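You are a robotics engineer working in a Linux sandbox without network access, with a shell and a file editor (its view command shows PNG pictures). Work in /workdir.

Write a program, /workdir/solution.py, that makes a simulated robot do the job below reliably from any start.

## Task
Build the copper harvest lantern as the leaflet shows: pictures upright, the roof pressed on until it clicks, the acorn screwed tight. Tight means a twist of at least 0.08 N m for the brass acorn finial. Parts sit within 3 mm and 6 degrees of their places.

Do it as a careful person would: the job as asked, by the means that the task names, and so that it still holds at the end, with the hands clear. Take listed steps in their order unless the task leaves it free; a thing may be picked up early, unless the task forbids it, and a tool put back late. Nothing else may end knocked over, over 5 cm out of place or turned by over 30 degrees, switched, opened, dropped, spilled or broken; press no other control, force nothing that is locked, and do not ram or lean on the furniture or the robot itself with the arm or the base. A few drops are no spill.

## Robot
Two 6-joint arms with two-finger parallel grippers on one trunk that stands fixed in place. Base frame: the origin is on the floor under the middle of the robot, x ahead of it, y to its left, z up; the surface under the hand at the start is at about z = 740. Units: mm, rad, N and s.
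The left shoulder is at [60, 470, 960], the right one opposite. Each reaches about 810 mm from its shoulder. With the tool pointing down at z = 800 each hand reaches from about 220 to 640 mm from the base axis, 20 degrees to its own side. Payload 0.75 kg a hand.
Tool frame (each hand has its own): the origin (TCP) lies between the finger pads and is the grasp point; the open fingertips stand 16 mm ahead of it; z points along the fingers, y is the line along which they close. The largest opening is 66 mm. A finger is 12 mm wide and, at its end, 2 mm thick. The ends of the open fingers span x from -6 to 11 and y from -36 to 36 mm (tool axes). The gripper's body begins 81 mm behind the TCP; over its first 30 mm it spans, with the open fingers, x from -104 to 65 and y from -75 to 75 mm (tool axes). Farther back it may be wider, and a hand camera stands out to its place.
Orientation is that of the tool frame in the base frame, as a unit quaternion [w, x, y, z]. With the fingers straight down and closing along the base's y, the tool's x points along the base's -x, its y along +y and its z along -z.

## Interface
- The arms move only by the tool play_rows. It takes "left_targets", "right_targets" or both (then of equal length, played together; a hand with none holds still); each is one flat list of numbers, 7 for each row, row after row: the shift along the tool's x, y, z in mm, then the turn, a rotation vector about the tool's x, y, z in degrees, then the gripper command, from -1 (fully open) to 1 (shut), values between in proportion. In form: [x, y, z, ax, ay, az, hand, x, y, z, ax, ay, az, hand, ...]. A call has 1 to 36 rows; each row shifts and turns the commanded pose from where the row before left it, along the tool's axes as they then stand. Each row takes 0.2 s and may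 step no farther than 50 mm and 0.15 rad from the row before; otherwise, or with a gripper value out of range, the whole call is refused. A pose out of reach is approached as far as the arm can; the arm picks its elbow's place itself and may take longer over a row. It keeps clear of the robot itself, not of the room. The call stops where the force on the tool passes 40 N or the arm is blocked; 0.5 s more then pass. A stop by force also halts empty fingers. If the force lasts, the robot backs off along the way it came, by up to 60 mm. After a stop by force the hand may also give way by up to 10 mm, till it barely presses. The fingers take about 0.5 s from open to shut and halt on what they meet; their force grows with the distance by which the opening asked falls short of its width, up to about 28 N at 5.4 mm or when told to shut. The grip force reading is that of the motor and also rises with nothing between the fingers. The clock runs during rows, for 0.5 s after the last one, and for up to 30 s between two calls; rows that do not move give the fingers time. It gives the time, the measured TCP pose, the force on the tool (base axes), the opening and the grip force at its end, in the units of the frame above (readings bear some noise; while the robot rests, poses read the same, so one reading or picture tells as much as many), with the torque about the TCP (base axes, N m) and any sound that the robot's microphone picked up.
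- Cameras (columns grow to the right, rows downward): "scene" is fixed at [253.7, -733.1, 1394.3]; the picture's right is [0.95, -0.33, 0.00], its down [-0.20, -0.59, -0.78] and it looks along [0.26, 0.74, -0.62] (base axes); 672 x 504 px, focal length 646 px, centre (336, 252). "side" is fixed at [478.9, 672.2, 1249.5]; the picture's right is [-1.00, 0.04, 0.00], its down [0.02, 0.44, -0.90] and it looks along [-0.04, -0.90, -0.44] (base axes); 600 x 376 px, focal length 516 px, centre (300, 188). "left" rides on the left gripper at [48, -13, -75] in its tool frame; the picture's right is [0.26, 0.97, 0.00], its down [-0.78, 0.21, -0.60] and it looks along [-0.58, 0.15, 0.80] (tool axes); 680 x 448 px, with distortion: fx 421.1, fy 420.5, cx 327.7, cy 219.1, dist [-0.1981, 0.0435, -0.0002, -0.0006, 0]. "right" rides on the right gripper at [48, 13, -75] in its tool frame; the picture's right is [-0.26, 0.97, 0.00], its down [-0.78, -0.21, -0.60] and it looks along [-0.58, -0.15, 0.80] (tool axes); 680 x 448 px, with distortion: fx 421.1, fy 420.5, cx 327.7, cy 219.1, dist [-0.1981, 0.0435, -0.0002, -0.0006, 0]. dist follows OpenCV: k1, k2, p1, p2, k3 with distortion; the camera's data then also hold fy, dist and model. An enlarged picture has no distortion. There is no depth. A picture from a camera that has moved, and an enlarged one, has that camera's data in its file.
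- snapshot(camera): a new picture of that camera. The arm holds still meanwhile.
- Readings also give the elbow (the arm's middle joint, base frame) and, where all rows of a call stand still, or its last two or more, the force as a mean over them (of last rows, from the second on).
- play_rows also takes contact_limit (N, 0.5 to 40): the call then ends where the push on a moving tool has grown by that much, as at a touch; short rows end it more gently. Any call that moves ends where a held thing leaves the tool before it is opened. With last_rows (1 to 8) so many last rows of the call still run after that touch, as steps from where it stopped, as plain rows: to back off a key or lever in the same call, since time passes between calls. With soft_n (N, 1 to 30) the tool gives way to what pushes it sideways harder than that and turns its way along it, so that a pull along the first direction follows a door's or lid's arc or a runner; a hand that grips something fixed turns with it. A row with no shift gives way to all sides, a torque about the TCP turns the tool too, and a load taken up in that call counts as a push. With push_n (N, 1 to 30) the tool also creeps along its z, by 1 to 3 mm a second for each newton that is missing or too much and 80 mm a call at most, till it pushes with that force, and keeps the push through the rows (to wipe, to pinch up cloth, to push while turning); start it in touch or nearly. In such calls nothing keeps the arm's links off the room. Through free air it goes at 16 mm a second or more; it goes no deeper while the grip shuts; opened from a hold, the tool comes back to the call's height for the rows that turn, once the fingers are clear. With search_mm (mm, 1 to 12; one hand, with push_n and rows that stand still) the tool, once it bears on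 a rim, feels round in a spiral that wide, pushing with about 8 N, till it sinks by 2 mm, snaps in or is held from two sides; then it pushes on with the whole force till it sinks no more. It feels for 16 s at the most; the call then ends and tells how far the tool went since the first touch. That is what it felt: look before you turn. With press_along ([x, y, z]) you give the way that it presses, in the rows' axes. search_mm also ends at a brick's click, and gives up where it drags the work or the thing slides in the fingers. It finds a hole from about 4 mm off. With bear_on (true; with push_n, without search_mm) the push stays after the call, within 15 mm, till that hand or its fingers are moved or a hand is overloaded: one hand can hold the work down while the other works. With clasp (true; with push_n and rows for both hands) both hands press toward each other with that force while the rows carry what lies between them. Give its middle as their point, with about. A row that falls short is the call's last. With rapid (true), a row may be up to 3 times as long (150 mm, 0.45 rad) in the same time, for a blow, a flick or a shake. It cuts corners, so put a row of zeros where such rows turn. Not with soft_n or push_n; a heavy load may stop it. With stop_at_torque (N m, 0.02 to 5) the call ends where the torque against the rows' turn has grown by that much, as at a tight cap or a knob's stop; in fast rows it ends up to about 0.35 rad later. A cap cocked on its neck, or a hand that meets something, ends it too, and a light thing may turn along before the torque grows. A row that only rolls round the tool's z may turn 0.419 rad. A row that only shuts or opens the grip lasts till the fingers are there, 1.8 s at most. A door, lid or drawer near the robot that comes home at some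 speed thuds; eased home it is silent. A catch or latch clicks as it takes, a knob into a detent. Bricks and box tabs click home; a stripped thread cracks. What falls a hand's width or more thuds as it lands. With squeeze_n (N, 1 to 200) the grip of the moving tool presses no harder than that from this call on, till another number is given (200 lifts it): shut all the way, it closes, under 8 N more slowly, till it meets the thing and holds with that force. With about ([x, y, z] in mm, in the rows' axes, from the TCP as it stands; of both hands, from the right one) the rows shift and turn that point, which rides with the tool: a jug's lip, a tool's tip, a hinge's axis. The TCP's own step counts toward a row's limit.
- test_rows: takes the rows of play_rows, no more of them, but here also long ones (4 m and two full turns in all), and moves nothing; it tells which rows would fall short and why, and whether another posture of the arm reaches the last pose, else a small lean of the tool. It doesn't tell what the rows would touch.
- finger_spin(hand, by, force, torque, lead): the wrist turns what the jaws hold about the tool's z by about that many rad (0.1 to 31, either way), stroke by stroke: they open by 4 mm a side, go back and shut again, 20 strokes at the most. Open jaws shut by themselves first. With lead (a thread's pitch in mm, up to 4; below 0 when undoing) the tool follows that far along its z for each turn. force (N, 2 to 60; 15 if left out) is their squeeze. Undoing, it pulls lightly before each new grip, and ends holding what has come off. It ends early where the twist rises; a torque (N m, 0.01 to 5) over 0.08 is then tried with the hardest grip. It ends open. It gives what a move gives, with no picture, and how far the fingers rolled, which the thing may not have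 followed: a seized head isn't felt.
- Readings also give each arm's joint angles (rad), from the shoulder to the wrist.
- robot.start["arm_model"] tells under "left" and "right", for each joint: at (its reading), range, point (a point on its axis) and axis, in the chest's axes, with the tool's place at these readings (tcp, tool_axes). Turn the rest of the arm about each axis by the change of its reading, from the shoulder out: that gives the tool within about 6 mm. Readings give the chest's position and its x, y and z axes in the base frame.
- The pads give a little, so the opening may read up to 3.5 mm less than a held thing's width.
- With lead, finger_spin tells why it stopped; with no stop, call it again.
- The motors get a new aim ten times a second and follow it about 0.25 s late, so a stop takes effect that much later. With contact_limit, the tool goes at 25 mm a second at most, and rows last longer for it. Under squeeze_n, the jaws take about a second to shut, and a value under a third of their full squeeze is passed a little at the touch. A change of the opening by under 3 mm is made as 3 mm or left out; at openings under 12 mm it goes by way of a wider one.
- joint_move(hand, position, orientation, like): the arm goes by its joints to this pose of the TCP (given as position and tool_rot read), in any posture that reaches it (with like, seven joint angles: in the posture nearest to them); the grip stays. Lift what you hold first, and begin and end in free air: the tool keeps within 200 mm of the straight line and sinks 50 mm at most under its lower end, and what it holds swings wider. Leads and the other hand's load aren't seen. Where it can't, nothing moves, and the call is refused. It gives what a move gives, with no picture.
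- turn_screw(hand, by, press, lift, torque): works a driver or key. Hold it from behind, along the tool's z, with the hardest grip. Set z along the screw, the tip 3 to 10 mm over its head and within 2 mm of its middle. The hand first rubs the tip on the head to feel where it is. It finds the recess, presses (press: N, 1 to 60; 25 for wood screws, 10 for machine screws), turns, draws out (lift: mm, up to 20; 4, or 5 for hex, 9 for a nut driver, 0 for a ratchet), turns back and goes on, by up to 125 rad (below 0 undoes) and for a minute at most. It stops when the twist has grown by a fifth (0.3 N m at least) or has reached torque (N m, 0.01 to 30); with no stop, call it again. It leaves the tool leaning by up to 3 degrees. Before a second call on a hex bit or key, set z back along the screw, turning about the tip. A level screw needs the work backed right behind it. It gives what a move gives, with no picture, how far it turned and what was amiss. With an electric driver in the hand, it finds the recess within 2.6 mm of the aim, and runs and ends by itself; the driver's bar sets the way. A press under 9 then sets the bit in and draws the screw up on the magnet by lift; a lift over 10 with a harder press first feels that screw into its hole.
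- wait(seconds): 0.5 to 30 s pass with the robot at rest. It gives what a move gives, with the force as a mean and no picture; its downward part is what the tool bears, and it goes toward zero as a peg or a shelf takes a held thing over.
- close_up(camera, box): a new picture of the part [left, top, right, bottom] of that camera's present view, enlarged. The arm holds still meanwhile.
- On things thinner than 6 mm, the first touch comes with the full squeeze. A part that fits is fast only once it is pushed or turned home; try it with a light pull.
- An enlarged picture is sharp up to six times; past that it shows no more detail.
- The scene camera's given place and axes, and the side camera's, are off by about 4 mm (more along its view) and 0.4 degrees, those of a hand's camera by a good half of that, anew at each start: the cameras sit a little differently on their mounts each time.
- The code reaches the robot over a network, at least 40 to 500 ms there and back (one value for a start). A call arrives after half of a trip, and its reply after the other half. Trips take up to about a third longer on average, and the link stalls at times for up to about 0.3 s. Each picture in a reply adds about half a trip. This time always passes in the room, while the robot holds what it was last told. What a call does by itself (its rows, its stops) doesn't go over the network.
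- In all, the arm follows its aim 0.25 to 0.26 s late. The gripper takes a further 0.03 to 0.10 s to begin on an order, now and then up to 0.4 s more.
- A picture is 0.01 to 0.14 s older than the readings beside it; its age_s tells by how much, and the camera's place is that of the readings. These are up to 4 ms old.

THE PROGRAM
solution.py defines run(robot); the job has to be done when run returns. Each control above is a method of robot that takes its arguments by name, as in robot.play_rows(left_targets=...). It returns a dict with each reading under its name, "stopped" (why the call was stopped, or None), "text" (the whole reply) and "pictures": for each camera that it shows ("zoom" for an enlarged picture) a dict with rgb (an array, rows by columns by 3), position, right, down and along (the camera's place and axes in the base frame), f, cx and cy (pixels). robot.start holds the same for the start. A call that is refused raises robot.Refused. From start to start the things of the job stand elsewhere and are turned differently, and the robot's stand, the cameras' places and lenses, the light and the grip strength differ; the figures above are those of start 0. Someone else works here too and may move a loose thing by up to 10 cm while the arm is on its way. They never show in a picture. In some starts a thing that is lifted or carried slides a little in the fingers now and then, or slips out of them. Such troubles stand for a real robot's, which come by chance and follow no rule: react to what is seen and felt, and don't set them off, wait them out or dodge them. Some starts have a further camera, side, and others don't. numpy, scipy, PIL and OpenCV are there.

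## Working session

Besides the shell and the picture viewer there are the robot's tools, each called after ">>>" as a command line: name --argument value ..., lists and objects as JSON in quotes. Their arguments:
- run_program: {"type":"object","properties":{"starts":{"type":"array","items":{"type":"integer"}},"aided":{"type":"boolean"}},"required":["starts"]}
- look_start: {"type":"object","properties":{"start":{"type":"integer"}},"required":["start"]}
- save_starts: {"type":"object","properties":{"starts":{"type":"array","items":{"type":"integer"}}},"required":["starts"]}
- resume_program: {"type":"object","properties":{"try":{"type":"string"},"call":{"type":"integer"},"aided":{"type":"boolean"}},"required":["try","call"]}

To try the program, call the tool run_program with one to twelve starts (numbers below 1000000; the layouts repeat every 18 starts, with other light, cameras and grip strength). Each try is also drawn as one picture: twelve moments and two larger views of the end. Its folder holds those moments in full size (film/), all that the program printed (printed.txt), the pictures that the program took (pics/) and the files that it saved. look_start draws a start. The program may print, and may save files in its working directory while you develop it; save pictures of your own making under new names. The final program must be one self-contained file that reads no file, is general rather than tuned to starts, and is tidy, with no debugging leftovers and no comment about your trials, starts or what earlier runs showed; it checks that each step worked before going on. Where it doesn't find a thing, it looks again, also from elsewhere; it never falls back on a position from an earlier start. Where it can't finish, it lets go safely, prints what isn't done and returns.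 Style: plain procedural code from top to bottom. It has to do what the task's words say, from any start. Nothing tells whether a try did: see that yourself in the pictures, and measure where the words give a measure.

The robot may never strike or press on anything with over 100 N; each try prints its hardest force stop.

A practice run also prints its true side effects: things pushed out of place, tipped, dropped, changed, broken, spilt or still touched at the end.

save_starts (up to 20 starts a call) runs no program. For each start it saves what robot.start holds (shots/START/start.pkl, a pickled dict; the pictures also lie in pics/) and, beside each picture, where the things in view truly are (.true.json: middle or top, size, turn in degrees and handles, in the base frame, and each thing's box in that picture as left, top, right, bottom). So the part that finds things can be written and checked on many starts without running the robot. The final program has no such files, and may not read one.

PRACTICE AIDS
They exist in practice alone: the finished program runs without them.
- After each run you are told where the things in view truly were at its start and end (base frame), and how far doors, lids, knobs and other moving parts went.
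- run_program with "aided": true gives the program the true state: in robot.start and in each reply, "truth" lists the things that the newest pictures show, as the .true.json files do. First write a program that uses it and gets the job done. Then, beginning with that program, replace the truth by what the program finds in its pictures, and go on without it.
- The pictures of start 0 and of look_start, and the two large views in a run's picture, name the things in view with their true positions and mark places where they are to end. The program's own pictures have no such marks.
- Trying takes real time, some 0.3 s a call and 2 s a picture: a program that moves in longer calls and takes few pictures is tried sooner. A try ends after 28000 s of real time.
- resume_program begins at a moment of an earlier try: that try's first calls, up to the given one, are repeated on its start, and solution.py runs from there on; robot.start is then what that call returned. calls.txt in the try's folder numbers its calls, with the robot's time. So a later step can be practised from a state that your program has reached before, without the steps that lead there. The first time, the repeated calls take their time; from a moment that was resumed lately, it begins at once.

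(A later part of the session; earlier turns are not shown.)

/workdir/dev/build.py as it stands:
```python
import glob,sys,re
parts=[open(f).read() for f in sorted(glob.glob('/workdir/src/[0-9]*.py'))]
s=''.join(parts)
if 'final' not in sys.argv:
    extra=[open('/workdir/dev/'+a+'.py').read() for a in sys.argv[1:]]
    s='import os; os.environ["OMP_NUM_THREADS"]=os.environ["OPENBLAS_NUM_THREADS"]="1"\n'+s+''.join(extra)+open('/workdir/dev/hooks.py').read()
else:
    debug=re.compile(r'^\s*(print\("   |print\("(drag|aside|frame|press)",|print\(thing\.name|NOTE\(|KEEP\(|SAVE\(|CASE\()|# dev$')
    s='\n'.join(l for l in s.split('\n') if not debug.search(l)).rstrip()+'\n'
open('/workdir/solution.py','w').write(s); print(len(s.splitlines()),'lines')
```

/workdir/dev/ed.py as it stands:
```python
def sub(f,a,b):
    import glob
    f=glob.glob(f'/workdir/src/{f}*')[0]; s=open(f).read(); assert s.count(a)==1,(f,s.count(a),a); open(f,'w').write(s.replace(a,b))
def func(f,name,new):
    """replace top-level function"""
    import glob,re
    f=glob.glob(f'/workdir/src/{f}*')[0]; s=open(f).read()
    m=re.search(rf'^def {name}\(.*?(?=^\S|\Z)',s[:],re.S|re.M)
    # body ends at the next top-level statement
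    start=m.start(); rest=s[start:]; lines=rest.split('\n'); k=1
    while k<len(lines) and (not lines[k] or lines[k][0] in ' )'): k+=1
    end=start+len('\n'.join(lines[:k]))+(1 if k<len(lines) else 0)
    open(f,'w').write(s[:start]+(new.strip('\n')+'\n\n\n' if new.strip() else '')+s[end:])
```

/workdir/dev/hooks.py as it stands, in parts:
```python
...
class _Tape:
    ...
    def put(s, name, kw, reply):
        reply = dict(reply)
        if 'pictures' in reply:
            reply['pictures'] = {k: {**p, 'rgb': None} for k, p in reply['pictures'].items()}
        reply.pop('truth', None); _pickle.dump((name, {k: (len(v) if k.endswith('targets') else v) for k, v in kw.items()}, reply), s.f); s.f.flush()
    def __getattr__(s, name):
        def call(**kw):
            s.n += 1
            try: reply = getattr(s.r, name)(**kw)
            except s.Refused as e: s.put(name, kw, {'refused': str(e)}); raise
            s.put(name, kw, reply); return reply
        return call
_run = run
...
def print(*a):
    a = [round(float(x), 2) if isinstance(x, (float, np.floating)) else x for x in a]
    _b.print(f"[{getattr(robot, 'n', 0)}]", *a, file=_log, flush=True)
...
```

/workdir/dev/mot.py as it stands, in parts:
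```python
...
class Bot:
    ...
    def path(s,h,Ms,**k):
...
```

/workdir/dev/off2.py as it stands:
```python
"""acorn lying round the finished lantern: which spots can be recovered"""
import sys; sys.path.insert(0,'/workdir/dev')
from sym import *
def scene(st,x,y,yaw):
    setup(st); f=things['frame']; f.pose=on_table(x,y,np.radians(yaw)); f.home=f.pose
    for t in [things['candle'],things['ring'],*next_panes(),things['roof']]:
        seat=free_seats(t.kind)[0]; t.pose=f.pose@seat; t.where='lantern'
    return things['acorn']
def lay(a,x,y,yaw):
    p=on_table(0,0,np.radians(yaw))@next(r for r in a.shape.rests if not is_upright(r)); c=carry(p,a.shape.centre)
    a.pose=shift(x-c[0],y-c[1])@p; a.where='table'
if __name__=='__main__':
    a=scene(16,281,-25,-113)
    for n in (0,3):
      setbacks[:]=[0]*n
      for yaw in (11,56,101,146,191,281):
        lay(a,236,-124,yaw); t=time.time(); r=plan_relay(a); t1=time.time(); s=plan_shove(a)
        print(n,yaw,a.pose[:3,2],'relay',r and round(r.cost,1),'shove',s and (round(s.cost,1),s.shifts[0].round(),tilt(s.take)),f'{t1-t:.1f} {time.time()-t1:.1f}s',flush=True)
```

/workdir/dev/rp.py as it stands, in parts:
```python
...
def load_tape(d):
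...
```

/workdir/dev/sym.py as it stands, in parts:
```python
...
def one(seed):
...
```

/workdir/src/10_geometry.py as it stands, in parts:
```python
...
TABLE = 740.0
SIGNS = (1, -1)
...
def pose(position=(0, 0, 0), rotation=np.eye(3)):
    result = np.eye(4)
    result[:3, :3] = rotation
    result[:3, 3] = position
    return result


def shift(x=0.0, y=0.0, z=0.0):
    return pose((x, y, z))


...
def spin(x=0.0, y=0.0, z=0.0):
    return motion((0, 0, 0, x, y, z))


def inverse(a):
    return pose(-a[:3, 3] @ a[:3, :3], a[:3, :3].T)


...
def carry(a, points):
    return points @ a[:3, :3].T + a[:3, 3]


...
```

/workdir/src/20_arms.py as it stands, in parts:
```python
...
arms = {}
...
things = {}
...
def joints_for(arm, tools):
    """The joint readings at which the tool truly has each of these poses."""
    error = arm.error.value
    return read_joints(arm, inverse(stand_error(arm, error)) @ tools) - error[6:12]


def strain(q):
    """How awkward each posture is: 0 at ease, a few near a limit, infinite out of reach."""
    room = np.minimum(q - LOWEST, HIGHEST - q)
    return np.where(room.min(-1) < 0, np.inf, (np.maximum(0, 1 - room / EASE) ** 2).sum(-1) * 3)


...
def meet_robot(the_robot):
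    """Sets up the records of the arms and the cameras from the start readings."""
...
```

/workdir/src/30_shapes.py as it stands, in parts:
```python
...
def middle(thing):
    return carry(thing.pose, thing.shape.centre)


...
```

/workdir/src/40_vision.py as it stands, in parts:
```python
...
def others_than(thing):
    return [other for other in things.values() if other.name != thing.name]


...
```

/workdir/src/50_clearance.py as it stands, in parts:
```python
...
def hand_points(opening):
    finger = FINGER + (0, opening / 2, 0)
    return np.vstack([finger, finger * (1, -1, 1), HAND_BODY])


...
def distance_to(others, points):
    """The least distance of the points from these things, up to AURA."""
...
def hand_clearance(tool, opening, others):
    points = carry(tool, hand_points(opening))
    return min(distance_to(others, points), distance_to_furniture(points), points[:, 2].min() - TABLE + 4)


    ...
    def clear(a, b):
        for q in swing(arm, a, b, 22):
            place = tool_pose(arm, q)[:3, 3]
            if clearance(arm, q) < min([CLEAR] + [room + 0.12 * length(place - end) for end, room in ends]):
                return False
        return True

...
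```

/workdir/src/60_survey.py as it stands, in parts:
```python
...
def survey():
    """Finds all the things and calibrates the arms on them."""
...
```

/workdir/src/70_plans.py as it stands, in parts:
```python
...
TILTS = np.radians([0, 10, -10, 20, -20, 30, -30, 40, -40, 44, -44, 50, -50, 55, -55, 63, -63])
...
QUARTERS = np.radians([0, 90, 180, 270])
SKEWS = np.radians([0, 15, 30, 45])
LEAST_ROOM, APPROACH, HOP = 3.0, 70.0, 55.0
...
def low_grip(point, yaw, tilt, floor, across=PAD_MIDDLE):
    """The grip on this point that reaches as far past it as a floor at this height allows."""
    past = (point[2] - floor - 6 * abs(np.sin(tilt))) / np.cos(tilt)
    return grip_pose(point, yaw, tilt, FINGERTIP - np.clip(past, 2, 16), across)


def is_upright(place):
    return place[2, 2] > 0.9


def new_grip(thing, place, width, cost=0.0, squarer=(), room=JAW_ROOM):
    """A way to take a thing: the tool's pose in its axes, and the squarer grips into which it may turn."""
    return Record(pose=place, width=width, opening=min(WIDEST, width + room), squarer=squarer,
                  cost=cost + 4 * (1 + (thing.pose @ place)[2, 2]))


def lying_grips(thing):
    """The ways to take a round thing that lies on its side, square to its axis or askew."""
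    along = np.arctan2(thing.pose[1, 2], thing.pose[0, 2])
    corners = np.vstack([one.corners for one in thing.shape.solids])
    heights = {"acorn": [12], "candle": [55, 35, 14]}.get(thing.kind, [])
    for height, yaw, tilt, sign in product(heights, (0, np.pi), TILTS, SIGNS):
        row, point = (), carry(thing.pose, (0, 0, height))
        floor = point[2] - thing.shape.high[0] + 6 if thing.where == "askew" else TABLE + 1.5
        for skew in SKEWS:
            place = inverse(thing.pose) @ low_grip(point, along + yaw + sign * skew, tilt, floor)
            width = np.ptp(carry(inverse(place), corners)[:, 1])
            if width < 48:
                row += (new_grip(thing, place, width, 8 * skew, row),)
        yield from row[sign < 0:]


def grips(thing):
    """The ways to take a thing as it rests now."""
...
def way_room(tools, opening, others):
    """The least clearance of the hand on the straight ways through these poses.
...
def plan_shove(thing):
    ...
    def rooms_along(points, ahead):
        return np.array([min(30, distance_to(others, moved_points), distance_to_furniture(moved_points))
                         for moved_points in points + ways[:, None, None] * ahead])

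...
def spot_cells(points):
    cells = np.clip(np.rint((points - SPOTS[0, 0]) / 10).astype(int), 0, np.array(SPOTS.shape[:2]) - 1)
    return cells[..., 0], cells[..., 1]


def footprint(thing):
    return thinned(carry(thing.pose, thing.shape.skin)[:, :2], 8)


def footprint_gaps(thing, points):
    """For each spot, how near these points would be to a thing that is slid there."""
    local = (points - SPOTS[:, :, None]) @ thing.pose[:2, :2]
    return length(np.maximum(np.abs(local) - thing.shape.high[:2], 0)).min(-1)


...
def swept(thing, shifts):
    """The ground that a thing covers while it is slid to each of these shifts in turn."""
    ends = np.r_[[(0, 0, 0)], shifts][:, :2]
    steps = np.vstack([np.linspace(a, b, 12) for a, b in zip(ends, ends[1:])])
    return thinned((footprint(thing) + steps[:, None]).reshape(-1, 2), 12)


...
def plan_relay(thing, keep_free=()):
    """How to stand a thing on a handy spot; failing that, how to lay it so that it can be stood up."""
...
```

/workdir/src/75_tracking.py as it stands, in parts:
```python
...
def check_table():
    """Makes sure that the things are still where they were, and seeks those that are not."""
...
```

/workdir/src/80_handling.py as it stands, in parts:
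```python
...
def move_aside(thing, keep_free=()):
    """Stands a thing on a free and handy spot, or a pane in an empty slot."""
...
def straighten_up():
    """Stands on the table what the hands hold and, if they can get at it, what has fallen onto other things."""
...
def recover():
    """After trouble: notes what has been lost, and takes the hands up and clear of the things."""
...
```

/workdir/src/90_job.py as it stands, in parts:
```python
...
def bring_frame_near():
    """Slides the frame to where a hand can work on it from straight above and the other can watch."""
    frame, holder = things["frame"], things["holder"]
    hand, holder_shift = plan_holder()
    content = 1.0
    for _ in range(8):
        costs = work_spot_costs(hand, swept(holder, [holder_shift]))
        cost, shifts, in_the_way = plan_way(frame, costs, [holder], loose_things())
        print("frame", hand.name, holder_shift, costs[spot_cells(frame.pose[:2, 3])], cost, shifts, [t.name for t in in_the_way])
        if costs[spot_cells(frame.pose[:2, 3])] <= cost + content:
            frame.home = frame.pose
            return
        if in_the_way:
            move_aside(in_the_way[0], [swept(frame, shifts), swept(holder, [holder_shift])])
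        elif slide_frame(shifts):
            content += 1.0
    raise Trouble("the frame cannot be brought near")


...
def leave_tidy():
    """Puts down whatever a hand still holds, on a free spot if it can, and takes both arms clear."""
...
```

```bash
cd /workdir && python3 - <<'E'
import sys; sys.path.insert(0,'dev')
from ed import *
sub('90','''        if in_the_way:
            move_aside(in_the_way[0], [swept(frame, shifts), swept(holder, [holder_shift])])
''','''        keep_free = [swept(frame, shifts), swept(holder, [holder_shift])]
        gap = footprint_gaps(frame, footprint(acorn))[spot_cells((frame.pose[:3, 3] + shifts[-1])[:2])]
        if gap < 90 and not acorn.stops and plan_relay(acorn, keep_free):
            in_the_way.append(acorn)
        if in_the_way:
            move_aside(in_the_way[0], keep_free)
''')
sub('90','''    """Slides the frame to where a hand can work on it from straight above and the other can watch."""
    frame, holder = things["frame"], things["holder"]
''','''    """Slides the frame to where a hand can work on it from straight above and the other can watch.

    What is in its way is moved aside, and so is the acorn if the lantern would stand too close over it.
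    """
    frame, holder, acorn = things["frame"], things["holder"], things["acorn"]
''')
E
sed -n 14,42p src/90_job.py; (timeout 500 python3 dev/off2.py > /tmp/a.txt & timeout 560 python3 dev/sym.py 0 17 noise > /tmp/b.txt; wait); cat /tmp/a.txt /tmp/b.txt | cut -c1-170
```

```text
def bring_frame_near():
    """Slides the frame to where a hand can work on it from straight above and the other can watch.

    What is in its way is moved aside, and so is the acorn if the lantern would stand too close over it.
    """
    frame, holder, acorn = things["frame"], things["holder"], things["acorn"]
    hand, holder_shift = plan_holder()
    content = 1.0
    for _ in range(8):
        costs = work_spot_costs(hand, swept(holder, [holder_shift]))
        cost, shifts, in_the_way = plan_way(frame, costs, [holder], loose_things())
        print("frame", hand.name, holder_shift, costs[spot_cells(frame.pose[:2, 3])], cost, shifts, [t.name for t in in_the_way])
        if costs[spot_cells(frame.pose[:2, 3])] <= cost + content:
            frame.home = frame.pose
            return
        keep_free = [swept(frame, shifts), swept(holder, [holder_shift])]
        gap = footprint_gaps(frame, footprint(acorn))[spot_cells((frame.pose[:3, 3] + shifts[-1])[:2])]
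        if gap < 90 and not acorn.stops and plan_relay(acorn, keep_free):
            in_the_way.append(acorn)
        if in_the_way:
            move_aside(in_the_way[0], keep_free)
        elif slide_frame(shifts):
            content += 1.0
    raise Trouble("the frame cannot be brought near")


def is_displaced(thing, distance):
0 11 [ 0.97  0.19 -0.12] relay None shove None 1.9 4.4s
0 56 [ 0.56  0.82 -0.12] relay None shove None 1.8 4.3s
0 0 ok   26s [289. -24.] aside 2 
1 1 ok   27s [284. -25.] aside 2 
2 2 ok   38s [257. -22.] aside 3 
3 3 ok   24s [275. -32.] aside 2 
4 4 ok   36s [297. -46.] aside 4 
5 5 ok   28s [277. -22.] aside 3 
6 6 ok   63s [279. -20.] aside 4 
7 7 ok   23s [283. -13.] aside 2 
8 8 ok   20s [276. -24.] aside 3 
9 9 ok   40s [ 282. -107.] aside 4  lower_to<set_in<set_pane_in:frame
10 10 ok   49s [283. -32.] aside 3 
11 11 ok   43s [294. -18.] aside 3 
12 12 ok   20s [300. 207.] aside 1 
13 13 ok   35s [281. -17.] aside 3 
14 14 ok   20s [280. -46.] aside 1 
15 15 ok   24s [266. -39.] aside 1 
16 16 ok   26s [380. -80.] aside 2 Traceback (most recent call last):
  File "/workdir/dev/off2.py", line 17, in <module>
    lay(a,236,-124,yaw); t=time.time(); r=plan_relay(a); t1=time.time(); s=plan_shove(a)
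                                                                           ~~~~~~~~~~^^^
  File "/workdir/src/70_plans.py", line 198, in plan_shove
    rooms += np.maximum(-10, rooms_along(around, ahead)) / 2
numpy._core._exceptions._UFuncOutputCastingError: Cannot cast ufunc 'add' output from dtype('float64') to dtype('int64') with casting rule 'same_kind'
```

```bash
cd /workdir && python3 - <<'E'
import sys; sys.path.insert(0,'dev')
from ed import *
sub('70','min(30, distance_to(others, moved_points)','min(30.0, distance_to(others, moved_points)')
E
(timeout 500 python3 dev/off2.py > /tmp/a.txt & timeout 560 python3 dev/sym.py "[4,6,16,13]" noise v > /tmp/b.txt; wait); cat /tmp/a.txt; grep -v "pane\|press" /tmp/b.txt | cut -c1-150
```

```text
0 11 [ 0.97  0.19 -0.12] relay None shove None 1.8 4.1s
0 56 [ 0.56  0.82 -0.12] relay None shove None 1.7 4.0s
0 101 [-0.19  0.97 -0.12] relay 15.5 shove None 10.5 4.1s
0 146 [-0.82  0.56 -0.12] relay 13.0 shove None 11.2 4.3s
0 191 [-0.97 -0.19 -0.12] relay None shove None 1.9 4.3s
0 281 [ 0.19 -0.97 -0.12] relay 15.6 shove None 15.2 4.5s
3 11 [ 0.97  0.19 -0.12] relay 28.2 shove None 3.1 4.7s
3 56 [ 0.56  0.82 -0.12] relay None shove None 1.8 4.7s
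3 101 [-0.19  0.97 -0.12] relay 17.3 shove None 3.3 4.6s
3 146 [-0.82  0.56 -0.12] relay 15.7 shove None 10.1 4.5s
3 191 [-0.97 -0.19 -0.12] relay None shove None 2.0 4.5s
3 281 [ 0.19 -0.97 -0.12] relay 19.2 shove None 7.6 4.6s
4 4 ok   36s [297. -46.] aside 4 
frame right [-0. -0. -0.] inf 6.75 [array([-266.15,   22.44,    0.  ]), array([-306.15,   92.44,    0.  ])] ['candle']
aside candle right 0 0 [ 320. -290.  740.] 9.92
frame right [-0. -0. -0.] inf 3.75 [array([-266.15,   22.44,    0.  ]), array([-306.15,   92.44,    0.  ])] []
aside acorn left 10 10 [418.5   84.72 754.3 ] 26.9
frame right [-0. -0. -0.] inf 2.88 [array([0., 0., 0.]), array([-296.15,   92.44,    0.  ])] []
drag frame right [[0.0, 0.0, 0.0], [-296.0, 92.0, 0.0]] 1.42
frame right [-0. -0. -0.] 1.37 0.93 [array([0., 0., 0.]), array([-6.59, 16.41,  0.  ])] []
candle right 0 1.3
ring left 0 6.97
roof left 10 1.15
aside acorn left 40 40 [465.6  -63.58 754.3 ] 12.7
aside acorn right 44 53 [ 470. -140.  740.] 8.0
acorn right 0 3.41
The lantern is built.
6 6 ok   66s [279. -20.] aside 4 
frame right [-0. -0. -0.] inf 7.19 [array([-145.72,  -27.84,    0.  ]), array([-225.72,  -77.84,    0.  ])] ['roof']
aside roof left 0 0 [320. 220. 740.] 8.92
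frame right [-0. -0. -0.] inf 2.85 [array([-145.72,  -27.84,    0.  ]), array([-225.72,  -77.84,    0.  ])] []
aside acorn right 0 0 [ 546.42 -315.6   754.3 ] 35.33
frame right [-0. -0. -0.] inf 2.53 [array([0., 0., 0.]), array([-225.72,  -77.84,    0.  ])] []
drag frame left [[0.0, 0.0, 0.0], [-226.0, -78.0, 0.0]] 0.86
frame right [-0. -0. -0.] 1.13 1.0 [array([0., 0., 0.]), array([  1.38, -10.14,   0.  ])] []
candle right 10 2.55
ring left 0 6.01
roof left 0 0.68
aside acorn right 0 0 [ 538.5  -394.72  754.3 ] 4.92
aside acorn right 40 57 [ 470. -380.  740.] 7.47
acorn right 0 3.41
The lantern is built.
16 16 ok   27s [380. -80.] aside 2 
frame right [-0.  0. -0.] inf 13.42 [array([-41.07,  -0.94,   0.  ]), array([-161.07, -170.94,    0.  ])] ['acorn']
aside acorn right 10 10 [ 384.4  -336.42  754.3 ] 29.93
frame right [-0.  0. -0.] inf 8.85 [array([-41.07,  -0.94,   0.  ]), array([-151.07, -150.94,    0.  ])] []
drag frame left [[-41.0, -1.0, 0.0], [-151.0, -151.0, 0.0]] 0.85
frame right [-0.  0. -0.] 8.62 7.44 [array([0., 0., 0.]), array([-10.39, -10.31,   0.  ])] []
candle right 0 1.53
ring right 0 5.95
roof left 30 2.48
aside acorn right 40 57 [ 560. -290.  740.] 11.01
acorn right 0 3.41
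The lantern is built.
13 13 ok   35s [281. -17.] aside 3 
frame right [-0. -0.  0.] inf 7.69 [array([-121.84,  -59.26,    0.  ]), array([-281.84,  -69.26,    0.  ])] ['candle']
aside candle left 0 0 [320. 160. 740.] 7.24
frame right [-0. -0.  0.] inf 3.35 [array([-121.84,  -59.26,    0.  ]), array([-281.84,  -69.26,    0.  ])] []
aside acorn left 0 0 [384.4  326.42 754.3 ] 25.8
frame right [-0. -0.  0.] inf 3.02 [array([0., 0., 0.]), array([-281.84,  -69.26,    0.  ])] []
drag frame left [[0.0, 0.0, 0.0], [-282.0, -69.0, 0.0]] 1.18
frame right [-0. -0.  0.] 1.39 1.16 [array([0., 0., 0.]), array([ -0.7 , -13.18,   0.  ])] []
candle left 0 1.47
ring left 0 5.91
roof left 10 0.79
aside acorn left 40 57 [440. 280. 740.] 7.73
acorn left 0 3.24
The lantern is built.
```

```bash
cd /workdir && python3 - <<'E'
import sys; sys.path.insert(0,'dev')
from ed import *
sub('90','''        keep_free = [swept(frame, shifts), swept(holder, [holder_shift])]
        gap = footprint_gaps(frame, footprint(acorn))[spot_cells((frame.pose[:3, 3] + shifts[-1])[:2])]
        if gap < 90 and not acorn.stops and plan_relay(acorn, keep_free):
            in_the_way.append(acorn)
        if in_the_way:
            move_aside(in_the_way[0], keep_free)
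''','''        if in_the_way:
            move_aside(in_the_way[0], [swept(frame, shifts), swept(holder, [holder_shift])])
''')
sub('90','''    """Slides the frame to where a hand can work on it from straight above and the other can watch.

    What is in its way is moved aside, and so is the acorn if the lantern would stand too close over it.
    """
    frame, holder, acorn = things["frame"], things["holder"], things["acorn"]
''','''    """Slides the frame to where a hand can work on it from straight above and the other can watch."""
    frame, holder = things["frame"], things["holder"]
''')
E
diff keep/src_041/90_job.py src/90_job.py; cat > dev/off4.py <<'E'
import sys; sys.path.insert(0,'/workdir/dev')
from off2 import *
from lodge4 import limits
a=scene(16,281,-25,-113); lay(a,236,-124,191); r=np.random.default_rng(0); others=others_than(a)
res=[]
for k in range(6000):
    b=r.uniform(-150,20); yaw=r.uniform(0,360); t=r.uniform(-65,65); roll_=r.choice([0,r.uniform(-50,50)])
    ahead=spin(z=np.radians(b))[:3,0]
    tool=pose(np.r_[middle(a)[:2],TABLE+9]-24*ahead)@spin(z=np.radians(yaw))@spin(x=np.radians(roll_))@spin(y=np.pi+np.radians(t))@shift(-2.5,0,-16)
    room=hand_clearance(tool,3,others)
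    if room>2:
        s=[strain(joints_for(arm,tool)) for arm in arms.values()]
        if min(s)<np.inf: res.append((round(float(room),1),round(b),round(yaw),round(t),round(roll_),np.round(s,1),round(float(distance_to([a],carry(tool,hand_points(3)))),1), round(float(way_room([pose(-70*tool[:3,2])@tool,tool,pose(60*ahead)@tool],3,others)),1)))
print(len(res))
for x in sorted(res,key=lambda x:-x[-1])[:25]: print(x)
E
timeout 550 python3 dev/off4.py
```

```text
101
(9.2, -81, 35, -7, 47, array([inf,  0.]), -9.0, 9.2)
(8.5, -106, 48, -15, 48, array([inf,  0.]), -10.0, 8.5)
(8.2, -115, 137, -46, 0, array([inf, 0.1]), -4.0, 8.2)
(8.2, -140, 142, -46, 0, array([inf, 0.1]), -1.5, 8.2)
(8.2, 19, 274, 28, -38, array([inf,  0.]), -3.7, 8.2)
(8.2, -111, 255, 27, -41, array([inf,  0.]), -6.0, 8.2)
(8.0, 3, 138, -51, 0, array([inf, 0.6]), -4.6, 8.0)
(7.9, -82, 132, -52, 0, array([inf, 0.4]), -10.0, 7.9)
(7.8, -76, 334, 36, 32, array([inf,  0.]), -9.5, 7.8)
(7.6, -16, 139, -56, 0, array([inf, 0.8]), -8.0, 7.6)
(7.6, -116, 148, -49, -7, array([inf, 0.8]), -3.7, 7.6)
(7.6, -113, 133, -56, 0, array([inf, 0.5]), -6.0, 7.6)
(7.5, -87, 147, -57, 0, array([inf, 0.4]), -6.2, 7.5)
(7.2, -8, 138, -53, 0, array([inf, 0.7]), -7.2, 7.2)
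(7.0, -112, 126, -58, 0, array([inf, 0.8]), -6.5, 7.0)
(6.7, -127, 324, 47, 0, array([inf,  0.]), -2.0, 6.7)
(6.4, -28, 28, 5, 50, array([inf,  0.]), -7.8, 6.4)
(6.3, -118, 138, -44, 0, array([inf,  0.]), -2.0, 6.3)
(6.3, -140, 144, -46, 0, array([inf, 0.1]), -1.5, 6.3)
(6.2, -17, 347, 38, 38, array([inf,  0.]), -5.2, 6.2)
(6.1, -80, 143, -58, 0, array([inf, 0.5]), -10.0, 6.1)
(5.8, -18, 167, -42, -37, array([inf,  1.]), -8.0, 5.8)
(5.7, -89, 165, -31, -37, array([inf,  1.]), -8.2, 5.7)
(5.7, -117, 138, -41, 0, array([inf,  0.]), -4.0, 5.7)
(5.7, -48, 162, -42, -33, array([inf, 1.8]), -10.8, 5.7)
```

```bash
cd /workdir && python3 - <<'E'
import sys; sys.path.insert(0,'dev')
from ed import *
sub('70','SKEWS = np.radians([0, 15, 30, 45])','SKEWS = (np.radians([0, 15, 30, 45]), np.radians([90, 75, 60]))')
func('70','lying_grips','''
def lying_grips(thing):
    """The ways to take a round thing that lies on its side: across or, at a pinch, end to end; square or askew."""
    along = np.arctan2(thing.pose[1, 2], thing.pose[0, 2])
    corners = np.vstack([one.corners for one in thing.shape.solids])
    heights = {"acorn": [12], "candle": [55, 35, 14]}.get(thing.kind, [])
    for height, yaw, tilt, sign, skews in product(heights, (0, np.pi), TILTS, SIGNS, SKEWS):
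        row, point = (), carry(thing.pose, (0, 0, height))
        floor = point[2] - thing.shape.high[0] + 6 if thing.where == "askew" else TABLE + 1.5
        for skew in skews:
            place = inverse(thing.pose) @ low_grip(point, along + yaw + sign * skew, tilt, floor)
            span = carry(inverse(place), corners)[:, 1]
            if np.ptp(span) < 48:
                place = place @ shift(y=(span.min() + span.max()) / 2)
                row += (new_grip(thing, place, np.ptp(span), 12 * skews[0] + 8 * abs(skew - skews[0]), row),)
        yield from row[sign < 0:]
''')
E
cat > dev/x_end.py <<'E'


# dev: takes the lying acorn end to end
_lg = lying_grips; _k = [0]
def lying_grips(thing):
    gs = list(_lg(thing))
    if thing is not things["acorn"]: return gs
    n, least = _k[0]
    return [g for g in gs if g.cost > 18 and len(g.squarer) == n and -(thing.pose @ g.pose)[2, 2] < np.cos(np.radians(least))]
def run(r):
    meet_robot(r); survey(); a = things["acorn"]
    for _k[0] in ((0, 0), (1, 35), (2, 35), (0, 42), (1, 0), (2, 0)):
        print("CASE", _k[0], middle(a), a.pose[:3, 2])
        try:
            check_table(); straighten_up(); a.stops.clear()
            if is_upright(a.pose): break
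            move_aside(a); print("DONE", middle(a), a.pose[:3, 2])
        except Trouble as t:
            print("Trouble", t); recover()
    leave_tidy()
E
python3 dev/build.py keep x_end; python3 - <<'E'
import sys; sys.path.insert(0,'/workdir/dev')
from off2 import *
a=scene(16,281,-25,-113)
for yaw in (11,56,191,236):
    lay(a,236,-124,yaw); t=time.time(); r=plan_relay(a)
    print(yaw,r and (round(r.cost,1),round(r.grip.width,1),len(r.grip.squarer),round(r.grip.cost,1),tilt(r.take),r.room),f'{time.time()-t:.0f}s',flush=True)
print(sorted({(round(g.width,1),len(g.squarer),round(float((inverse(g.pose))[1,3]),1)) for g in lying_grips(a)}))
E
```

```text
2597 lines
11 (np.float64(20.4), np.float64(33.5), 3, np.float64(8.0), 55, np.float32(4.0)) 4s
56 (np.float64(30.8), np.float64(37.5), 1, np.float64(21.9), 40, np.float64(5.82139380484341)) 5s
191 (np.float64(33.9), np.float64(36.2), 2, np.float64(24.0), 40, np.float64(5.821393804843183)) 18s
236 (np.float64(33.0), np.float64(37.5), 1, np.float64(22.1), 44, np.float64(5.847329185229569)) 25s
[(np.float64(26.5), 0, 0.0), (np.float64(28.7), 1, -2.2), (np.float64(28.7), 1, 2.2), (np.float64(31.9), 2, -5.6), (np.float64(31.9), 2, 5.6), (np.float64(33.5), 3, -9.0), (np.float64(33.5), 3, 9.0), (np.float64(36.2), 2, -13.0), (np.float64(36.2), 2, 13.0), (np.float64(37.1), 0, -17.4), (np.float64(37.1), 0, 17.4), (np.float64(37.5), 1, -16.0), (np.float64(37.5), 1, 16.0)]
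```

>>> run_program --starts '[8,14]'

```text
start 8: the program ran to its end; ended at 349 s after 224 calls; force stops 0; side effects: none; picture: runs/042_start8/film.png
truly, at the start (base frame, mm): copper lantern frame middle [641.0, 336.0, 804.0], turned 30.0 degrees; slim flameless candle middle [640.0, -31.0, 787.0], turned 99.0 degrees; red berry ring middle [454.0, 206.0, 746.0], turned -143.0 degrees; wide pumpkin pane middle [533.0, -150.0, 803.0], turned -92.0 degrees; wide pumpkin pane middle [457.0, -148.0, 803.0], turned -92.0 degrees; narrow leaf pane middle [495.0, -149.0, 803.0], turned -92.0 degrees; narrow leaf pane middle [419.0, -147.0, 803.0], turned -92.0 degrees; copper lantern roof middle [382.0, 51.0, 772.0], turned -4.0 degrees; brass acorn finial middle [371.0, 248.0, 752.0], turned 92.0 degrees
truly, at the end (base frame, mm): copper lantern frame middle [641.0, 336.0, 804.0], turned 30.0 degrees; slim flameless candle middle [640.0, -31.0, 787.0], turned 99.0 degrees; red berry ring middle [454.0, 206.0, 746.0], turned -143.0 degrees; wide pumpkin pane middle [533.0, -150.0, 803.0], turned -92.0 degrees; wide pumpkin pane middle [457.0, -148.0, 803.0], turned -92.0 degrees; narrow leaf pane middle [495.0, -149.0, 803.0], turned -92.0 degrees; narrow leaf pane middle [419.0, -147.0, 803.0], turned -92.0 degrees; copper lantern roof middle [382.0, 51.0, 772.0], turned -4.0 degrees; brass acorn finial middle [383.0, 280.0, 752.0], turned 167.0 degrees

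start 14: the program ran to its end; ended at 738 s after 308 calls; force stops 0; side effects: none; picture: runs/042_start14/film.png
truly, at the start (base frame, mm): copper lantern frame middle [313.0, -72.0, 804.0], turned 141.0 degrees; slim flameless candle middle [633.0, 304.0, 787.0], turned -134.0 degrees; red berry ring middle [492.0, 293.0, 746.0], turned 152.0 degrees; wide pumpkin pane middle [558.0, -236.0, 803.0], turned -119.0 degrees; wide pumpkin pane middle [492.0, -200.0, 803.0], turned -119.0 degrees; narrow leaf pane middle [525.0, -218.0, 803.0], turned -119.0 degrees; narrow leaf pane middle [458.0, -181.0, 803.0], turned -119.0 degrees; copper lantern roof middle [514.0, 91.0, 772.0], turned -142.0 degrees; brass acorn finial middle [407.0, 154.0, 752.0], turned -147.0 degrees
truly, at the end (base frame, mm): copper lantern frame middle [313.0, -72.0, 804.0], turned 141.0 degrees; slim flameless candle middle [633.0, 304.0, 787.0], turned -134.0 degrees; red berry ring middle [492.0, 293.0, 746.0], turned 152.0 degrees; wide pumpkin pane middle [558.0, -236.0, 803.0], turned -119.0 degrees; wide pumpkin pane middle [492.0, -200.0, 803.0], turned -119.0 degrees; narrow leaf pane middle [525.0, -218.0, 803.0], turned -119.0 degrees; narrow leaf pane middle [458.0, -181.0, 803.0], turned -119.0 degrees; copper lantern roof middle [515.0, 90.0, 772.0], turned -142.0 degrees; brass acorn finial middle [461.0, 8.0, 752.0], turned 111.0 degrees
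```

```bash
cd /workdir; for s in 8 14; do grep -v "table:\|look " runs/042_start$s/log.txt | cut -c1-165; done
```

```text
[32] CASE (0, 0) [367.05 248.86 752.29] [ 0.83  0.54 -0.12]
[34] aside acorn left 0 0 [350.  267.  754.3] 44.24
[49]    took 35.6 [ 1.5  -0.92 -0.15  0.14  0.34 -0.18] 
[53]    load [-1.37 -1.13  0.2   0.17 -1.29 -0.49] 0.81 left 0.81 0.62 1.77 | 0.81 1.10
[56]    set down [-1.86  0.37 -0.28 -0.29  0.04  0.13]
[64] DONE [350.04 247.99 752.3 ] [-0.04 -0.99 -0.12]
[64] CASE (1, 35) [350.04 247.99 752.3 ] [-0.04 -0.99 -0.12]
[66] aside acorn left 40 40 [354.4  266.42 754.3 ] 47.46
[80]    took 36.3 [-1.01 -0.28  0.46  0.06  0.    0.02] [37.5 37.1]
[82]    anew 40 [354.4  266.42 754.3 ] 23.49
[86]    load [-0.94 -0.87  0.61 -0.31 -0.62 -0.58] 0.53 scene 0.41 left 0.56 side 0.50 0.48 1.25 | 0.53 1.11
[88]    set down [-0.81  0.97 -0.13  0.3   0.07  0.17]
[97] DONE [350.18 248.46 752.35] [-0.49 -0.86 -0.12]
[97] CASE (2, 35) [350.18 248.46 752.35] [-0.49 -0.86 -0.12]
[99] aside acorn left 40 40 [354.4  266.42 754.3 ] 49.57
[111]    took 35.2 [-0.19 -0.35 -0.57 -0.05 -0.06  0.17] [36.2 37.1 37.5]
[117]    load [ 0.73  0.21  0.52  0.51 -2.66 -3.93] 0.75 scene 0.81 left 0.65 side 0.58 0.75 1.08
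[119]    set down [ 0.25 -0.44 -0.54 -0.12 -0.17 -0.15]
[128] DONE [352.27 251.48 752.37] [-0.4  -0.91 -0.12]
[128] CASE (0, 42) [352.27 251.48 752.37] [-0.4  -0.91 -0.12]
[130] aside acorn left 44 44 [384.4  296.42 754.3 ] 46.44
[143]    took 35.6 [ 0.5  -0.12  0.11 -0.12 -0.14  0.13] 
[149]    load [-0.03  0.68  1.38  0.98 -0.89 -7.74] 0.74 scene 0.72 left 0.65 side 0.72 0.67 1.28 | 0.75 1.08
[151]    set down [-0.79 -0.1   0.08  0.29  0.16  0.11]
[160] DONE [383.35 278.55 752.3 ] [-0.29 -0.95 -0.12]
[160] CASE (1, 0) [383.35 278.55 752.3 ] [-0.29 -0.95 -0.12]
[162] aside acorn left 10 10 [388.5  294.72 754.3 ] 45.87
[176]    took 36.3 [-0.33  0.3  -0.27  0.1  -0.1   0.14] [37.5 37.1]
[178]    anew 10 [388.5  294.72 754.3 ] 23.11
[181]    load [-0.13 -0.17  1.22  0.22 -0.01 -0.5 ] 0.52 left 0.51 side 0.47 0.47 1.18 | 0.51 0.97
[184]    set down [-0.04 -0.37  0.01  0.02  0.02  0.02]
[193] DONE [374.12 282.79 752.11] [-0.64 -0.76 -0.12]
[193] CASE (2, 0) [374.12 282.79 752.11] [-0.64 -0.76 -0.12]
[195] aside acorn left 10 10 [388.5  294.72 754.3 ] 47.9
[207]    took 34.3 [ 0.39  0.54  0.39 -0.3   0.09  0.05] [36.2 37.1 37.5]
[212]    load [-0.7   0.04  1.18  0.74 -1.36 -1.69] 0.75 left 0.70 side 0.71 0.69 1.20 | 0.76 0.98
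[214]    set down [-0.57  0.35 -0.43  0.37  0.12  0.17]
[223] DONE [377.95 280.44 752.31] [-0.52 -0.85 -0.12]
[224] cpu 55
[33] CASE (0, 0) [399.93 157.67 752.28] [ 0.01 -0.99 -0.12]
[35] aside acorn left 10 10 [324.4   23.58 754.3 ] 28.78
[49]    took 35.7 [ 0.82  0.02 -0.53 -0.14  0.12  0.03] 
[54]    load [-1.05  0.75 -0.56  0.1   0.74 -0.79] 0.66 scene 0.45 left 0.67 0.58 1.23 | 0.64 1.06
[56]    set down [-1.71 -0.01 -1.58  0.08  0.25 -0.07]
[65] DONE [320.62  41.16 752.19] [-0.26  0.96 -0.12]
[65] CASE (1, 35) [320.62  41.16 752.19] [-0.26  0.96 -0.12]
[67] aside acorn left 40 40 [324.4  206.42 754.3 ] 42.61
[80]    took 36.0 [-0.34  0.49  0.11  0.09 -0.2  -0.26] [37.5 37.1]
[82]    anew 40 [364.72 121.5  754.3 ] 18.84
[85]    load [ 1.38 -0.4   0.91  1.53 -0.51 -7.17] 0.53 scene 0.41 left 0.58 0.42 1.40 | 0.49 1.17 | 0.53 0.96
[88]    set down [-0.29 -0.15 -0.64  0.02 -0.04 -0.02]
[97] Trouble the acorn is not where it was
[100] CASE (2, 35) [340.9  122.86 752.2 ] [-0.92  0.36 -0.12]
[132]    find again acorn 0.58 [348.91 101.86 754.34] table
[132] aside acorn left 40 40 [285.6   53.58 754.3 ] 36.72
[147]    took 34.2 [-0.03 -0.42  0.17  0.16  0.02 -0.09] [36.2 37.1 37.5]
[152]    load [-0.35  0.03 -0.06  0.78 -2.56 -4.75] 0.75 scene 0.74 left 0.69 0.71 1.21 | 0.78 1.05
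[154]    set down [-3.75 -1.41 -1.9   0.1   0.08 -0.33]
[163] Trouble the acorn is not where it was
[166] CASE (0, 42) [290.88  69.42 752.19] [ 0.3   0.95 -0.12]
[198]    find again acorn 0.76 [300.52  47.81 754.29] table
[198] aside acorn left 44 44 [350.  207.  754.3] 46.15
[212]    took 36.0 [-0.65  0.35  0.29  0.13  0.33 -0.  ] 
[217]    load [ 0.89 -0.71  2.46 -0.19 -1.16  7.07] 0.77 left 0.77 0.44 2.52 | 0.69 1.15 | 0.74 1.04
[222]    set down [-0.24  0.74  0.56  0.29  0.01  0.49]
[231] DONE [352.48 187.66 752.23] [-0.04 -0.99 -0.12]
[231] CASE (1, 0) [352.48 187.66 752.23] [-0.04 -0.99 -0.12]
[233] aside acorn left 0 0 [364.72  91.5  754.3 ] 40.18
[246]    took 36.3 [ 0.33 -0.32 -0.25  0.04 -0.01 -0.5 ] [37.5 37.1]
[248]    anew 0 [345.6   23.58 754.3 ] 10.71
[250]    load [-0.07 -0.39 -0.6   0.13 -0.05 -0.55] 0.41 left 0.41 0.40 1.17
[253]    set down [-3.55 -2.03 -2.2   0.12  0.46 -0.39]
[262] Trouble the acorn is not where it was
[266] CASE (2, 0) [352.67  38.26 752.15] [ 0.3   0.95 -0.12]
[298]    find again acorn 0.76 [378.16  13.12 754.22] table
[298] aside acorn right 0 0 [ 418.5  -364.72  754.3 ] 34.48
[303] Trouble the acorn is not where it was
[308] cpu 112
```

```bash
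cd /workdir && python3 - <<'E'
import sys; sys.path.insert(0,'dev')
from ed import *
sub('70','SKEWS = (np.radians([0, 15, 30, 45]), np.radians([90, 75, 60]))','SKEWS = np.radians([0, 15, 30, 45, 60, 75, 90])')
func('70','lying_grips','''
def lying_grips(thing):
    """The ways to take a round thing that lies on its side: across it, askew or, as a last resort, end to end."""
    along = np.arctan2(thing.pose[1, 2], thing.pose[0, 2])
    corners = np.vstack([one.corners for one in thing.shape.solids])
    heights = {"acorn": [12], "candle": [55, 35, 14]}.get(thing.kind, [])
    for height, yaw, tilt, sign in product(heights, (0, np.pi), TILTS, SIGNS):
        row, point = (), carry(thing.pose, (0, 0, height))
        floor = point[2] - thing.shape.high[0] + 6 if thing.where == "askew" else TABLE + 1.5
        for skew in SKEWS:
            place = inverse(thing.pose) @ low_grip(point, along + yaw + sign * skew, tilt, floor)
            span = carry(inverse(place), corners)[:, 1]
            cost, squarer = (8 * skew, row) if skew < 1 else (30 - 8 * skew, ())
            if np.ptp(span) < 48:
                row += (new_grip(thing, place @ shift(y=(span.min() + span.max()) / 2), np.ptp(span), cost, squarer),)
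        yield from row[sign < 0:]
''')
s=open('dev/hooks.py').read()
s=s.replace("            s.put(name, kw, reply); return reply\n","""            if reply.get('stopped') or 'force' in reply.get('text', '').split('time_s')[0]: print('STOP', name, reply.get('stopped'), reply['text'][:160].replace('\\n', ' / '), [f.name for f in _tb.extract_stack()[-8:-1]])
            s.put(name, kw, reply); return reply
""")
open('dev/hooks.py','w').write(s)
E
python3 dev/build.py keep; python3 - <<'E'
import sys,glob; sys.path.insert(0,'/workdir/dev')
from rp import *
for d in sorted(glob.glob('/workdir/runs/03[2379]_*')):
    try: t=load_tape(d)
    except Exception as e: continue
    for n,(name,kw,r) in enumerate(t):
        if r.get('stopped') and 'left the tool' not in r['stopped']: print(d[14:],n,name,kw,r['stopped'][:110])
print(t[1][2]['text'][:200])
E
```

```text
2578 lines
time_s: 4.7
left_position: [289.8, 596.8, 1102.5]
left_tool_rot: [0.004, -0.246, 0.969, -0.011]
left_contact_force: [-2.5, -2.2, -2.7]
left_torque: [-0.09, 0.06, -0.08]
left_gripper_width: 66.0
left_g
```

>>> run_program --starts '[131,101,124,129]'

```text
start 131: the program ran to its end; ended at 1317 s after 895 calls; force stops 4, the hardest at 42 N; side effects: none; picture: runs/043_start131/film.png
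truly, at the start (base frame, mm): copper lantern frame middle [407.0, 41.0, 804.0], turned -132.0 degrees; slim flameless candle middle [601.0, -100.0, 787.0], turned 83.0 degrees; red berry ring middle [374.0, 259.0, 746.0], turned -169.0 degrees; wide pumpkin pane middle [448.0, -189.0, 803.0], turned -115.0 degrees; wide pumpkin pane middle [379.0, -157.0, 803.0], turned -115.0 degrees; narrow leaf pane middle [413.0, -173.0, 803.0], turned -115.0 degrees; narrow leaf pane middle [344.0, -141.0, 803.0], turned -115.0 degrees; copper lantern roof middle [608.0, 277.0, 772.0], turned 67.0 degrees; brass acorn finial middle [576.0, 42.0, 752.0], turned -139.0 degrees; pane holder middle [398.0, -166.0, 752.0], turned -115.0 degrees
truly, at the end (base frame, mm): copper lantern frame middle [309.0, -3.0, 804.0], turned -138.0 degrees; slim flameless candle middle [309.0, -3.0, 803.0], turned 113.0 degrees; red berry ring middle [310.0, -4.0, 768.0], turned 154.0 degrees; wide pumpkin pane middle [333.0, -29.0, 811.0], turned -138.0 degrees; wide pumpkin pane middle [285.0, 24.0, 811.0], turned -138.0 degrees; narrow leaf pane middle [273.0, -35.0, 811.0], turned -47.0 degrees; narrow leaf pane middle [345.0, 30.0, 811.0], turned 132.0 degrees; copper lantern roof middle [309.0, -3.0, 894.0], turned 42.0 degrees; brass acorn finial middle [309.0, -3.0, 936.0], turned -26.0 degrees

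start 101: the program ran to its end; ended at 1795 s after 995 calls; force stops 0; side effects: none; picture: runs/043_start101/film.png
truly, at the start (base frame, mm): copper lantern frame middle [417.0, 94.0, 804.0], turned -7.0 degrees; slim flameless candle middle [439.0, 196.0, 787.0], turned -61.0 degrees; red berry ring middle [552.0, 71.0, 746.0], turned 139.0 degrees; wide pumpkin pane middle [563.0, -113.0, 803.0], turned -93.0 degrees; wide pumpkin pane middle [487.0, -109.0, 803.0], turned -93.0 degrees; narrow leaf pane middle [525.0, -111.0, 803.0], turned -93.0 degrees; narrow leaf pane middle [449.0, -106.0, 803.0], turned -93.0 degrees; copper lantern roof middle [615.0, 299.0, 772.0], turned -79.0 degrees; brass acorn finial middle [306.0, 149.0, 752.0], turned 177.0 degrees; pane holder middle [508.0, -110.0, 752.0], turned -93.0 degrees
truly, at the end (base frame, mm): copper lantern frame middle [292.0, -17.0, 804.0], turned -8.0 degrees; slim flameless candle middle [292.0, -17.0, 803.0], turned -61.0 degrees; red berry ring middle [292.0, -17.0, 768.0], turned -109.0 degrees; wide pumpkin pane middle [287.0, -53.0, 811.0], turned 172.0 degrees; wide pumpkin pane middle [297.0, 18.0, 811.0], turned 172.0 degrees; narrow leaf pane middle [244.0, -11.0, 811.0], turned 82.0 degrees; narrow leaf pane middle [339.0, -24.0, 811.0], turned -98.0 degrees; copper lantern roof middle [292.0, -17.0, 894.0], turned 172.0 degrees; brass acorn finial middle [292.0, -17.0, 936.0], turned 116.0 degrees

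start 124: the program ran to its end; ended at 1525 s after 859 calls; force stops 0; side effects: none; picture: runs/043_start124/film.png
truly, at the start (base frame, mm): copper lantern frame middle [518.0, 60.0, 804.0], turned -113.0 degrees; slim flameless candle middle [279.0, -70.0, 787.0], turned 122.0 degrees; red berry ring middle [284.0, 6.0, 746.0], turned -7.0 degrees; wide pumpkin pane middle [600.0, -169.0, 803.0], turned -99.0 degrees; wide pumpkin pane middle [525.0, -157.0, 803.0], turned -99.0 degrees; narrow leaf pane middle [562.0, -163.0, 803.0], turned -99.0 degrees; narrow leaf pane middle [487.0, -151.0, 803.0], turned -99.0 degrees; copper lantern roof middle [349.0, 205.0, 772.0], turned -161.0 degrees; brass acorn finial middle [299.0, -139.0, 752.0], turned -115.0 degrees; pane holder middle [546.0, -160.0, 752.0], turned -99.0 degrees
truly, at the end (base frame, mm): copper lantern frame middle [287.0, -24.0, 804.0], turned -123.0 degrees; slim flameless candle middle [287.0, -23.0, 803.0], turned 20.0 degrees; red berry ring middle [287.0, -23.0, 768.0], turned 8.0 degrees; wide pumpkin pane middle [257.0, -4.0, 811.0], turned -123.0 degrees; wide pumpkin pane middle [317.0, -43.0, 811.0], turned -123.0 degrees; narrow leaf pane middle [261.0, -64.0, 811.0], turned 147.0 degrees; narrow leaf pane middle [313.0, 17.0, 811.0], turned 147.0 degrees; copper lantern roof middle [287.0, -24.0, 894.0], turned 57.0 degrees; brass acorn finial middle [287.0, -24.0, 936.0], turned -82.0 degrees

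start 129: the program ran to its end; ended at 1478 s after 831 calls; force stops 0; side effects: none; picture: runs/043_start129/film.png
truly, at the start (base frame, mm): copper lantern frame middle [329.0, 78.0, 804.0], turned 114.0 degrees; slim flameless candle middle [545.0, -132.0, 787.0], turned 30.0 degrees; red berry ring middle [403.0, -146.0, 746.0], turned -143.0 degrees; wide pumpkin pane middle [606.0, -299.0, 803.0], turned -99.0 degrees; wide pumpkin pane middle [531.0, -288.0, 803.0], turned -99.0 degrees; narrow leaf pane middle [568.0, -293.0, 803.0], turned -99.0 degrees; narrow leaf pane middle [493.0, -282.0, 803.0], turned -99.0 degrees; copper lantern roof middle [556.0, 107.0, 772.0], turned -75.0 degrees; brass acorn finial middle [464.0, -45.0, 752.0], turned -86.0 degrees; pane holder middle [551.0, -291.0, 752.0], turned -99.0 degrees; lantern leaflet middle [758.0, -168.0, 873.0], turned -88.0 degrees
truly, at the end (base frame, mm): copper lantern frame middle [282.0, -15.0, 804.0], turned 110.0 degrees; slim flameless candle middle [282.0, -14.0, 803.0], turned -91.0 degrees; red berry ring middle [282.0, -14.0, 768.0], turned 42.0 degrees; wide pumpkin pane middle [248.0, -27.0, 811.0], turned -70.0 degrees; wide pumpkin pane middle [316.0, -2.0, 811.0], turned -70.0 degrees; narrow leaf pane middle [298.0, -60.0, 811.0], turned 20.0 degrees; narrow leaf pane middle [266.0, 31.0, 811.0], turned 20.0 degrees; copper lantern roof middle [282.0, -15.0, 894.0], turned -70.0 degrees; brass acorn finial middle [282.0, -15.0, 936.0], turned 178.0 degrees
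```

```bash
cd /workdir; for s in 131 101 124 129; do echo "== $s"; grep "STOP\|Trouble\|find again\|Giving\|Not done\|built\|aside\|shove" runs/043_start$s/log.txt | cut -c1-420; done
```

```text
== 131
[62] aside candle right 30 30 [ 560. -260.  740.] 2.71
[535] aside acorn left 44 44 [538.5  204.72 754.3 ] 15.65
[557] STOP play_rows stopped in row 5 (left hand): the force on the tool passed its limit at 40 N (the readings are from after the stop); the commanded pose is now the measured one time_s: 764.4 / left_position: [505.1, 141.3, 788.0] / left_tool_rot: [-0.131, 0.837, 0.179, 0.5] / left_contact_force: [-0.3, 2.3, 1.6] / left_torque: [-0.26, 0.38, -0 ['bring_over_seat', 'move_aside', 'set_down', 'settle', 'slide', 'foll
[561] STOP play_rows stopped in row 5 (left hand): the force on the tool passed its limit at 40 N (the readings are from after the stop); the commanded pose is now the measured one time_s: 770.9 / left_position: [505.8, 141.4, 787.7] / left_tool_rot: [-0.122, 0.837, 0.186, 0.501] / left_contact_force: [0.3, 0.0, 0.0] / left_torque: [-0.06, 0.15, 0 ['bring_over_seat', 'move_aside', 'set_down', 'settle', 'slide', 'foll
[562] STOP play_rows stopped in row 4 (left hand): the force on the tool passed its limit at 42 N (the readings are from after the stop); the commanded pose is now the measured one time_s: 772.3 / left_position: [506.1, 140.9, 787.6] / left_tool_rot: [-0.12, 0.837, 0.185, 0.501] / left_contact_force: [-0.2, 1.1, 0.0] / left_torque: [-0.1, 0.23, -0 ['bring_over_seat', 'move_aside', 'set_down', 'settle', 'slide', 'foll
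[563] STOP play_rows stopped in row 7 (left hand): the force on the tool passed its limit at 40 N (the readings are from after the stop); the commanded pose is now the measured one time_s: 774.3 / left_position: [507.2, 140.0, 787.9] / left_tool_rot: [-0.119, 0.837, 0.185, 0.501] / left_contact_force: [0.5, 2.0, 1.2] / left_torque: [-0.12, 0.39, - ['set_acorn_on', 'bring_over_seat', 'move_aside', 'set_down', 'slide',
[572] aside acorn left 0 0 [508.5  264.72 754.3 ] 5.58
[609] aside acorn left 40 57 [560. 310. 740.] 7.88
[895]    find again frame 0.84 [302.15  -3.4  740.21] table
[895] The lantern is built.
== 101
[116] aside ring left 30 30 [470. 100. 740.] 6.64
[528] aside acorn left 0 0 [324.4  236.42 754.3 ] 6.1
[568] aside acorn left 40 57 [380. 160. 740.] 9.48
[620] STOP play_rows stopped in row 5 (left hand): the held thing left the tool; the commanded pose is now the measured one time_s: 1079.4 / left_position: [384.6, 151.0, 819.0] / left_tool_rot: [-0.019, 0.943, 0.329, 0.038] / left_contact_force: [-2.8, 2.2, 0.5] / left_torque: [-0.02, -0.09 ['screw_acorn_tight', 'set_acorn_on', 'bring_over_seat', 'pick_up', 'slide', 'follow', 'play']
[620] Trouble: a move was stopped: stopped in row 5 (left hand): the held thing left the tool; the commanded pose is now the measured one.
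[658]    find again acorn 0.88 [388.51 147.69 754.57] table
[658] aside acorn left 0 0 [448.5  204.72 754.3 ] 6.05
[692] aside acorn left 40 57 [440. 130. 740.] 9.27
[995]    find again frame 0.84 [289.2  -15.36 740.18] table
[995] The lantern is built.
== 124
[35] aside candle right 0 0 [ 320. -230.  740.] 7.36
[69] aside ring left 0 0 [560. 280. 740.] 12.42
[505] aside acorn right 40 57 [ 470. -320.  740.] 14.5
[523] STOP play_rows stopped in row 6 (right hand): the held thing left the tool; the commanded pose is now the measured one time_s: 873.9 / left_position: [202.4, 690.7, 1101.7] / left_tool_rot: [0.002, -0.481, 0.877, -0.001] / left_contact_force: [0.8, 0.7, -0.7] / left_torque: [0.04, 0.0,  ['set_acorn_on', 'bring_over_seat', 'move_aside', 'pick_up', 'slide', 'follow', 'play']
[523] Trouble: a move was stopped: stopped in row 6 (right hand): the held thing left the tool; the commanded pose is now the measured one.
[562]    find again acorn 0.91 [ 322.7  -105.95  754.5 ] table
[562] aside acorn right 40 57 [ 470. -320.  740.] 9.84
[859]    find again frame 0.82 [291.36 -17.59 740.17] table
[859] The lantern is built.
== 129
[512] aside acorn right 10 10 [ 478.5  -124.72  754.3 ] 5.67
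[543] aside acorn right 40 57 [ 380. -170.  740.] 13.03
[831]    find again frame 0.89 [283.41 -14.99 740.77] table
[831] The lantern is built.
```

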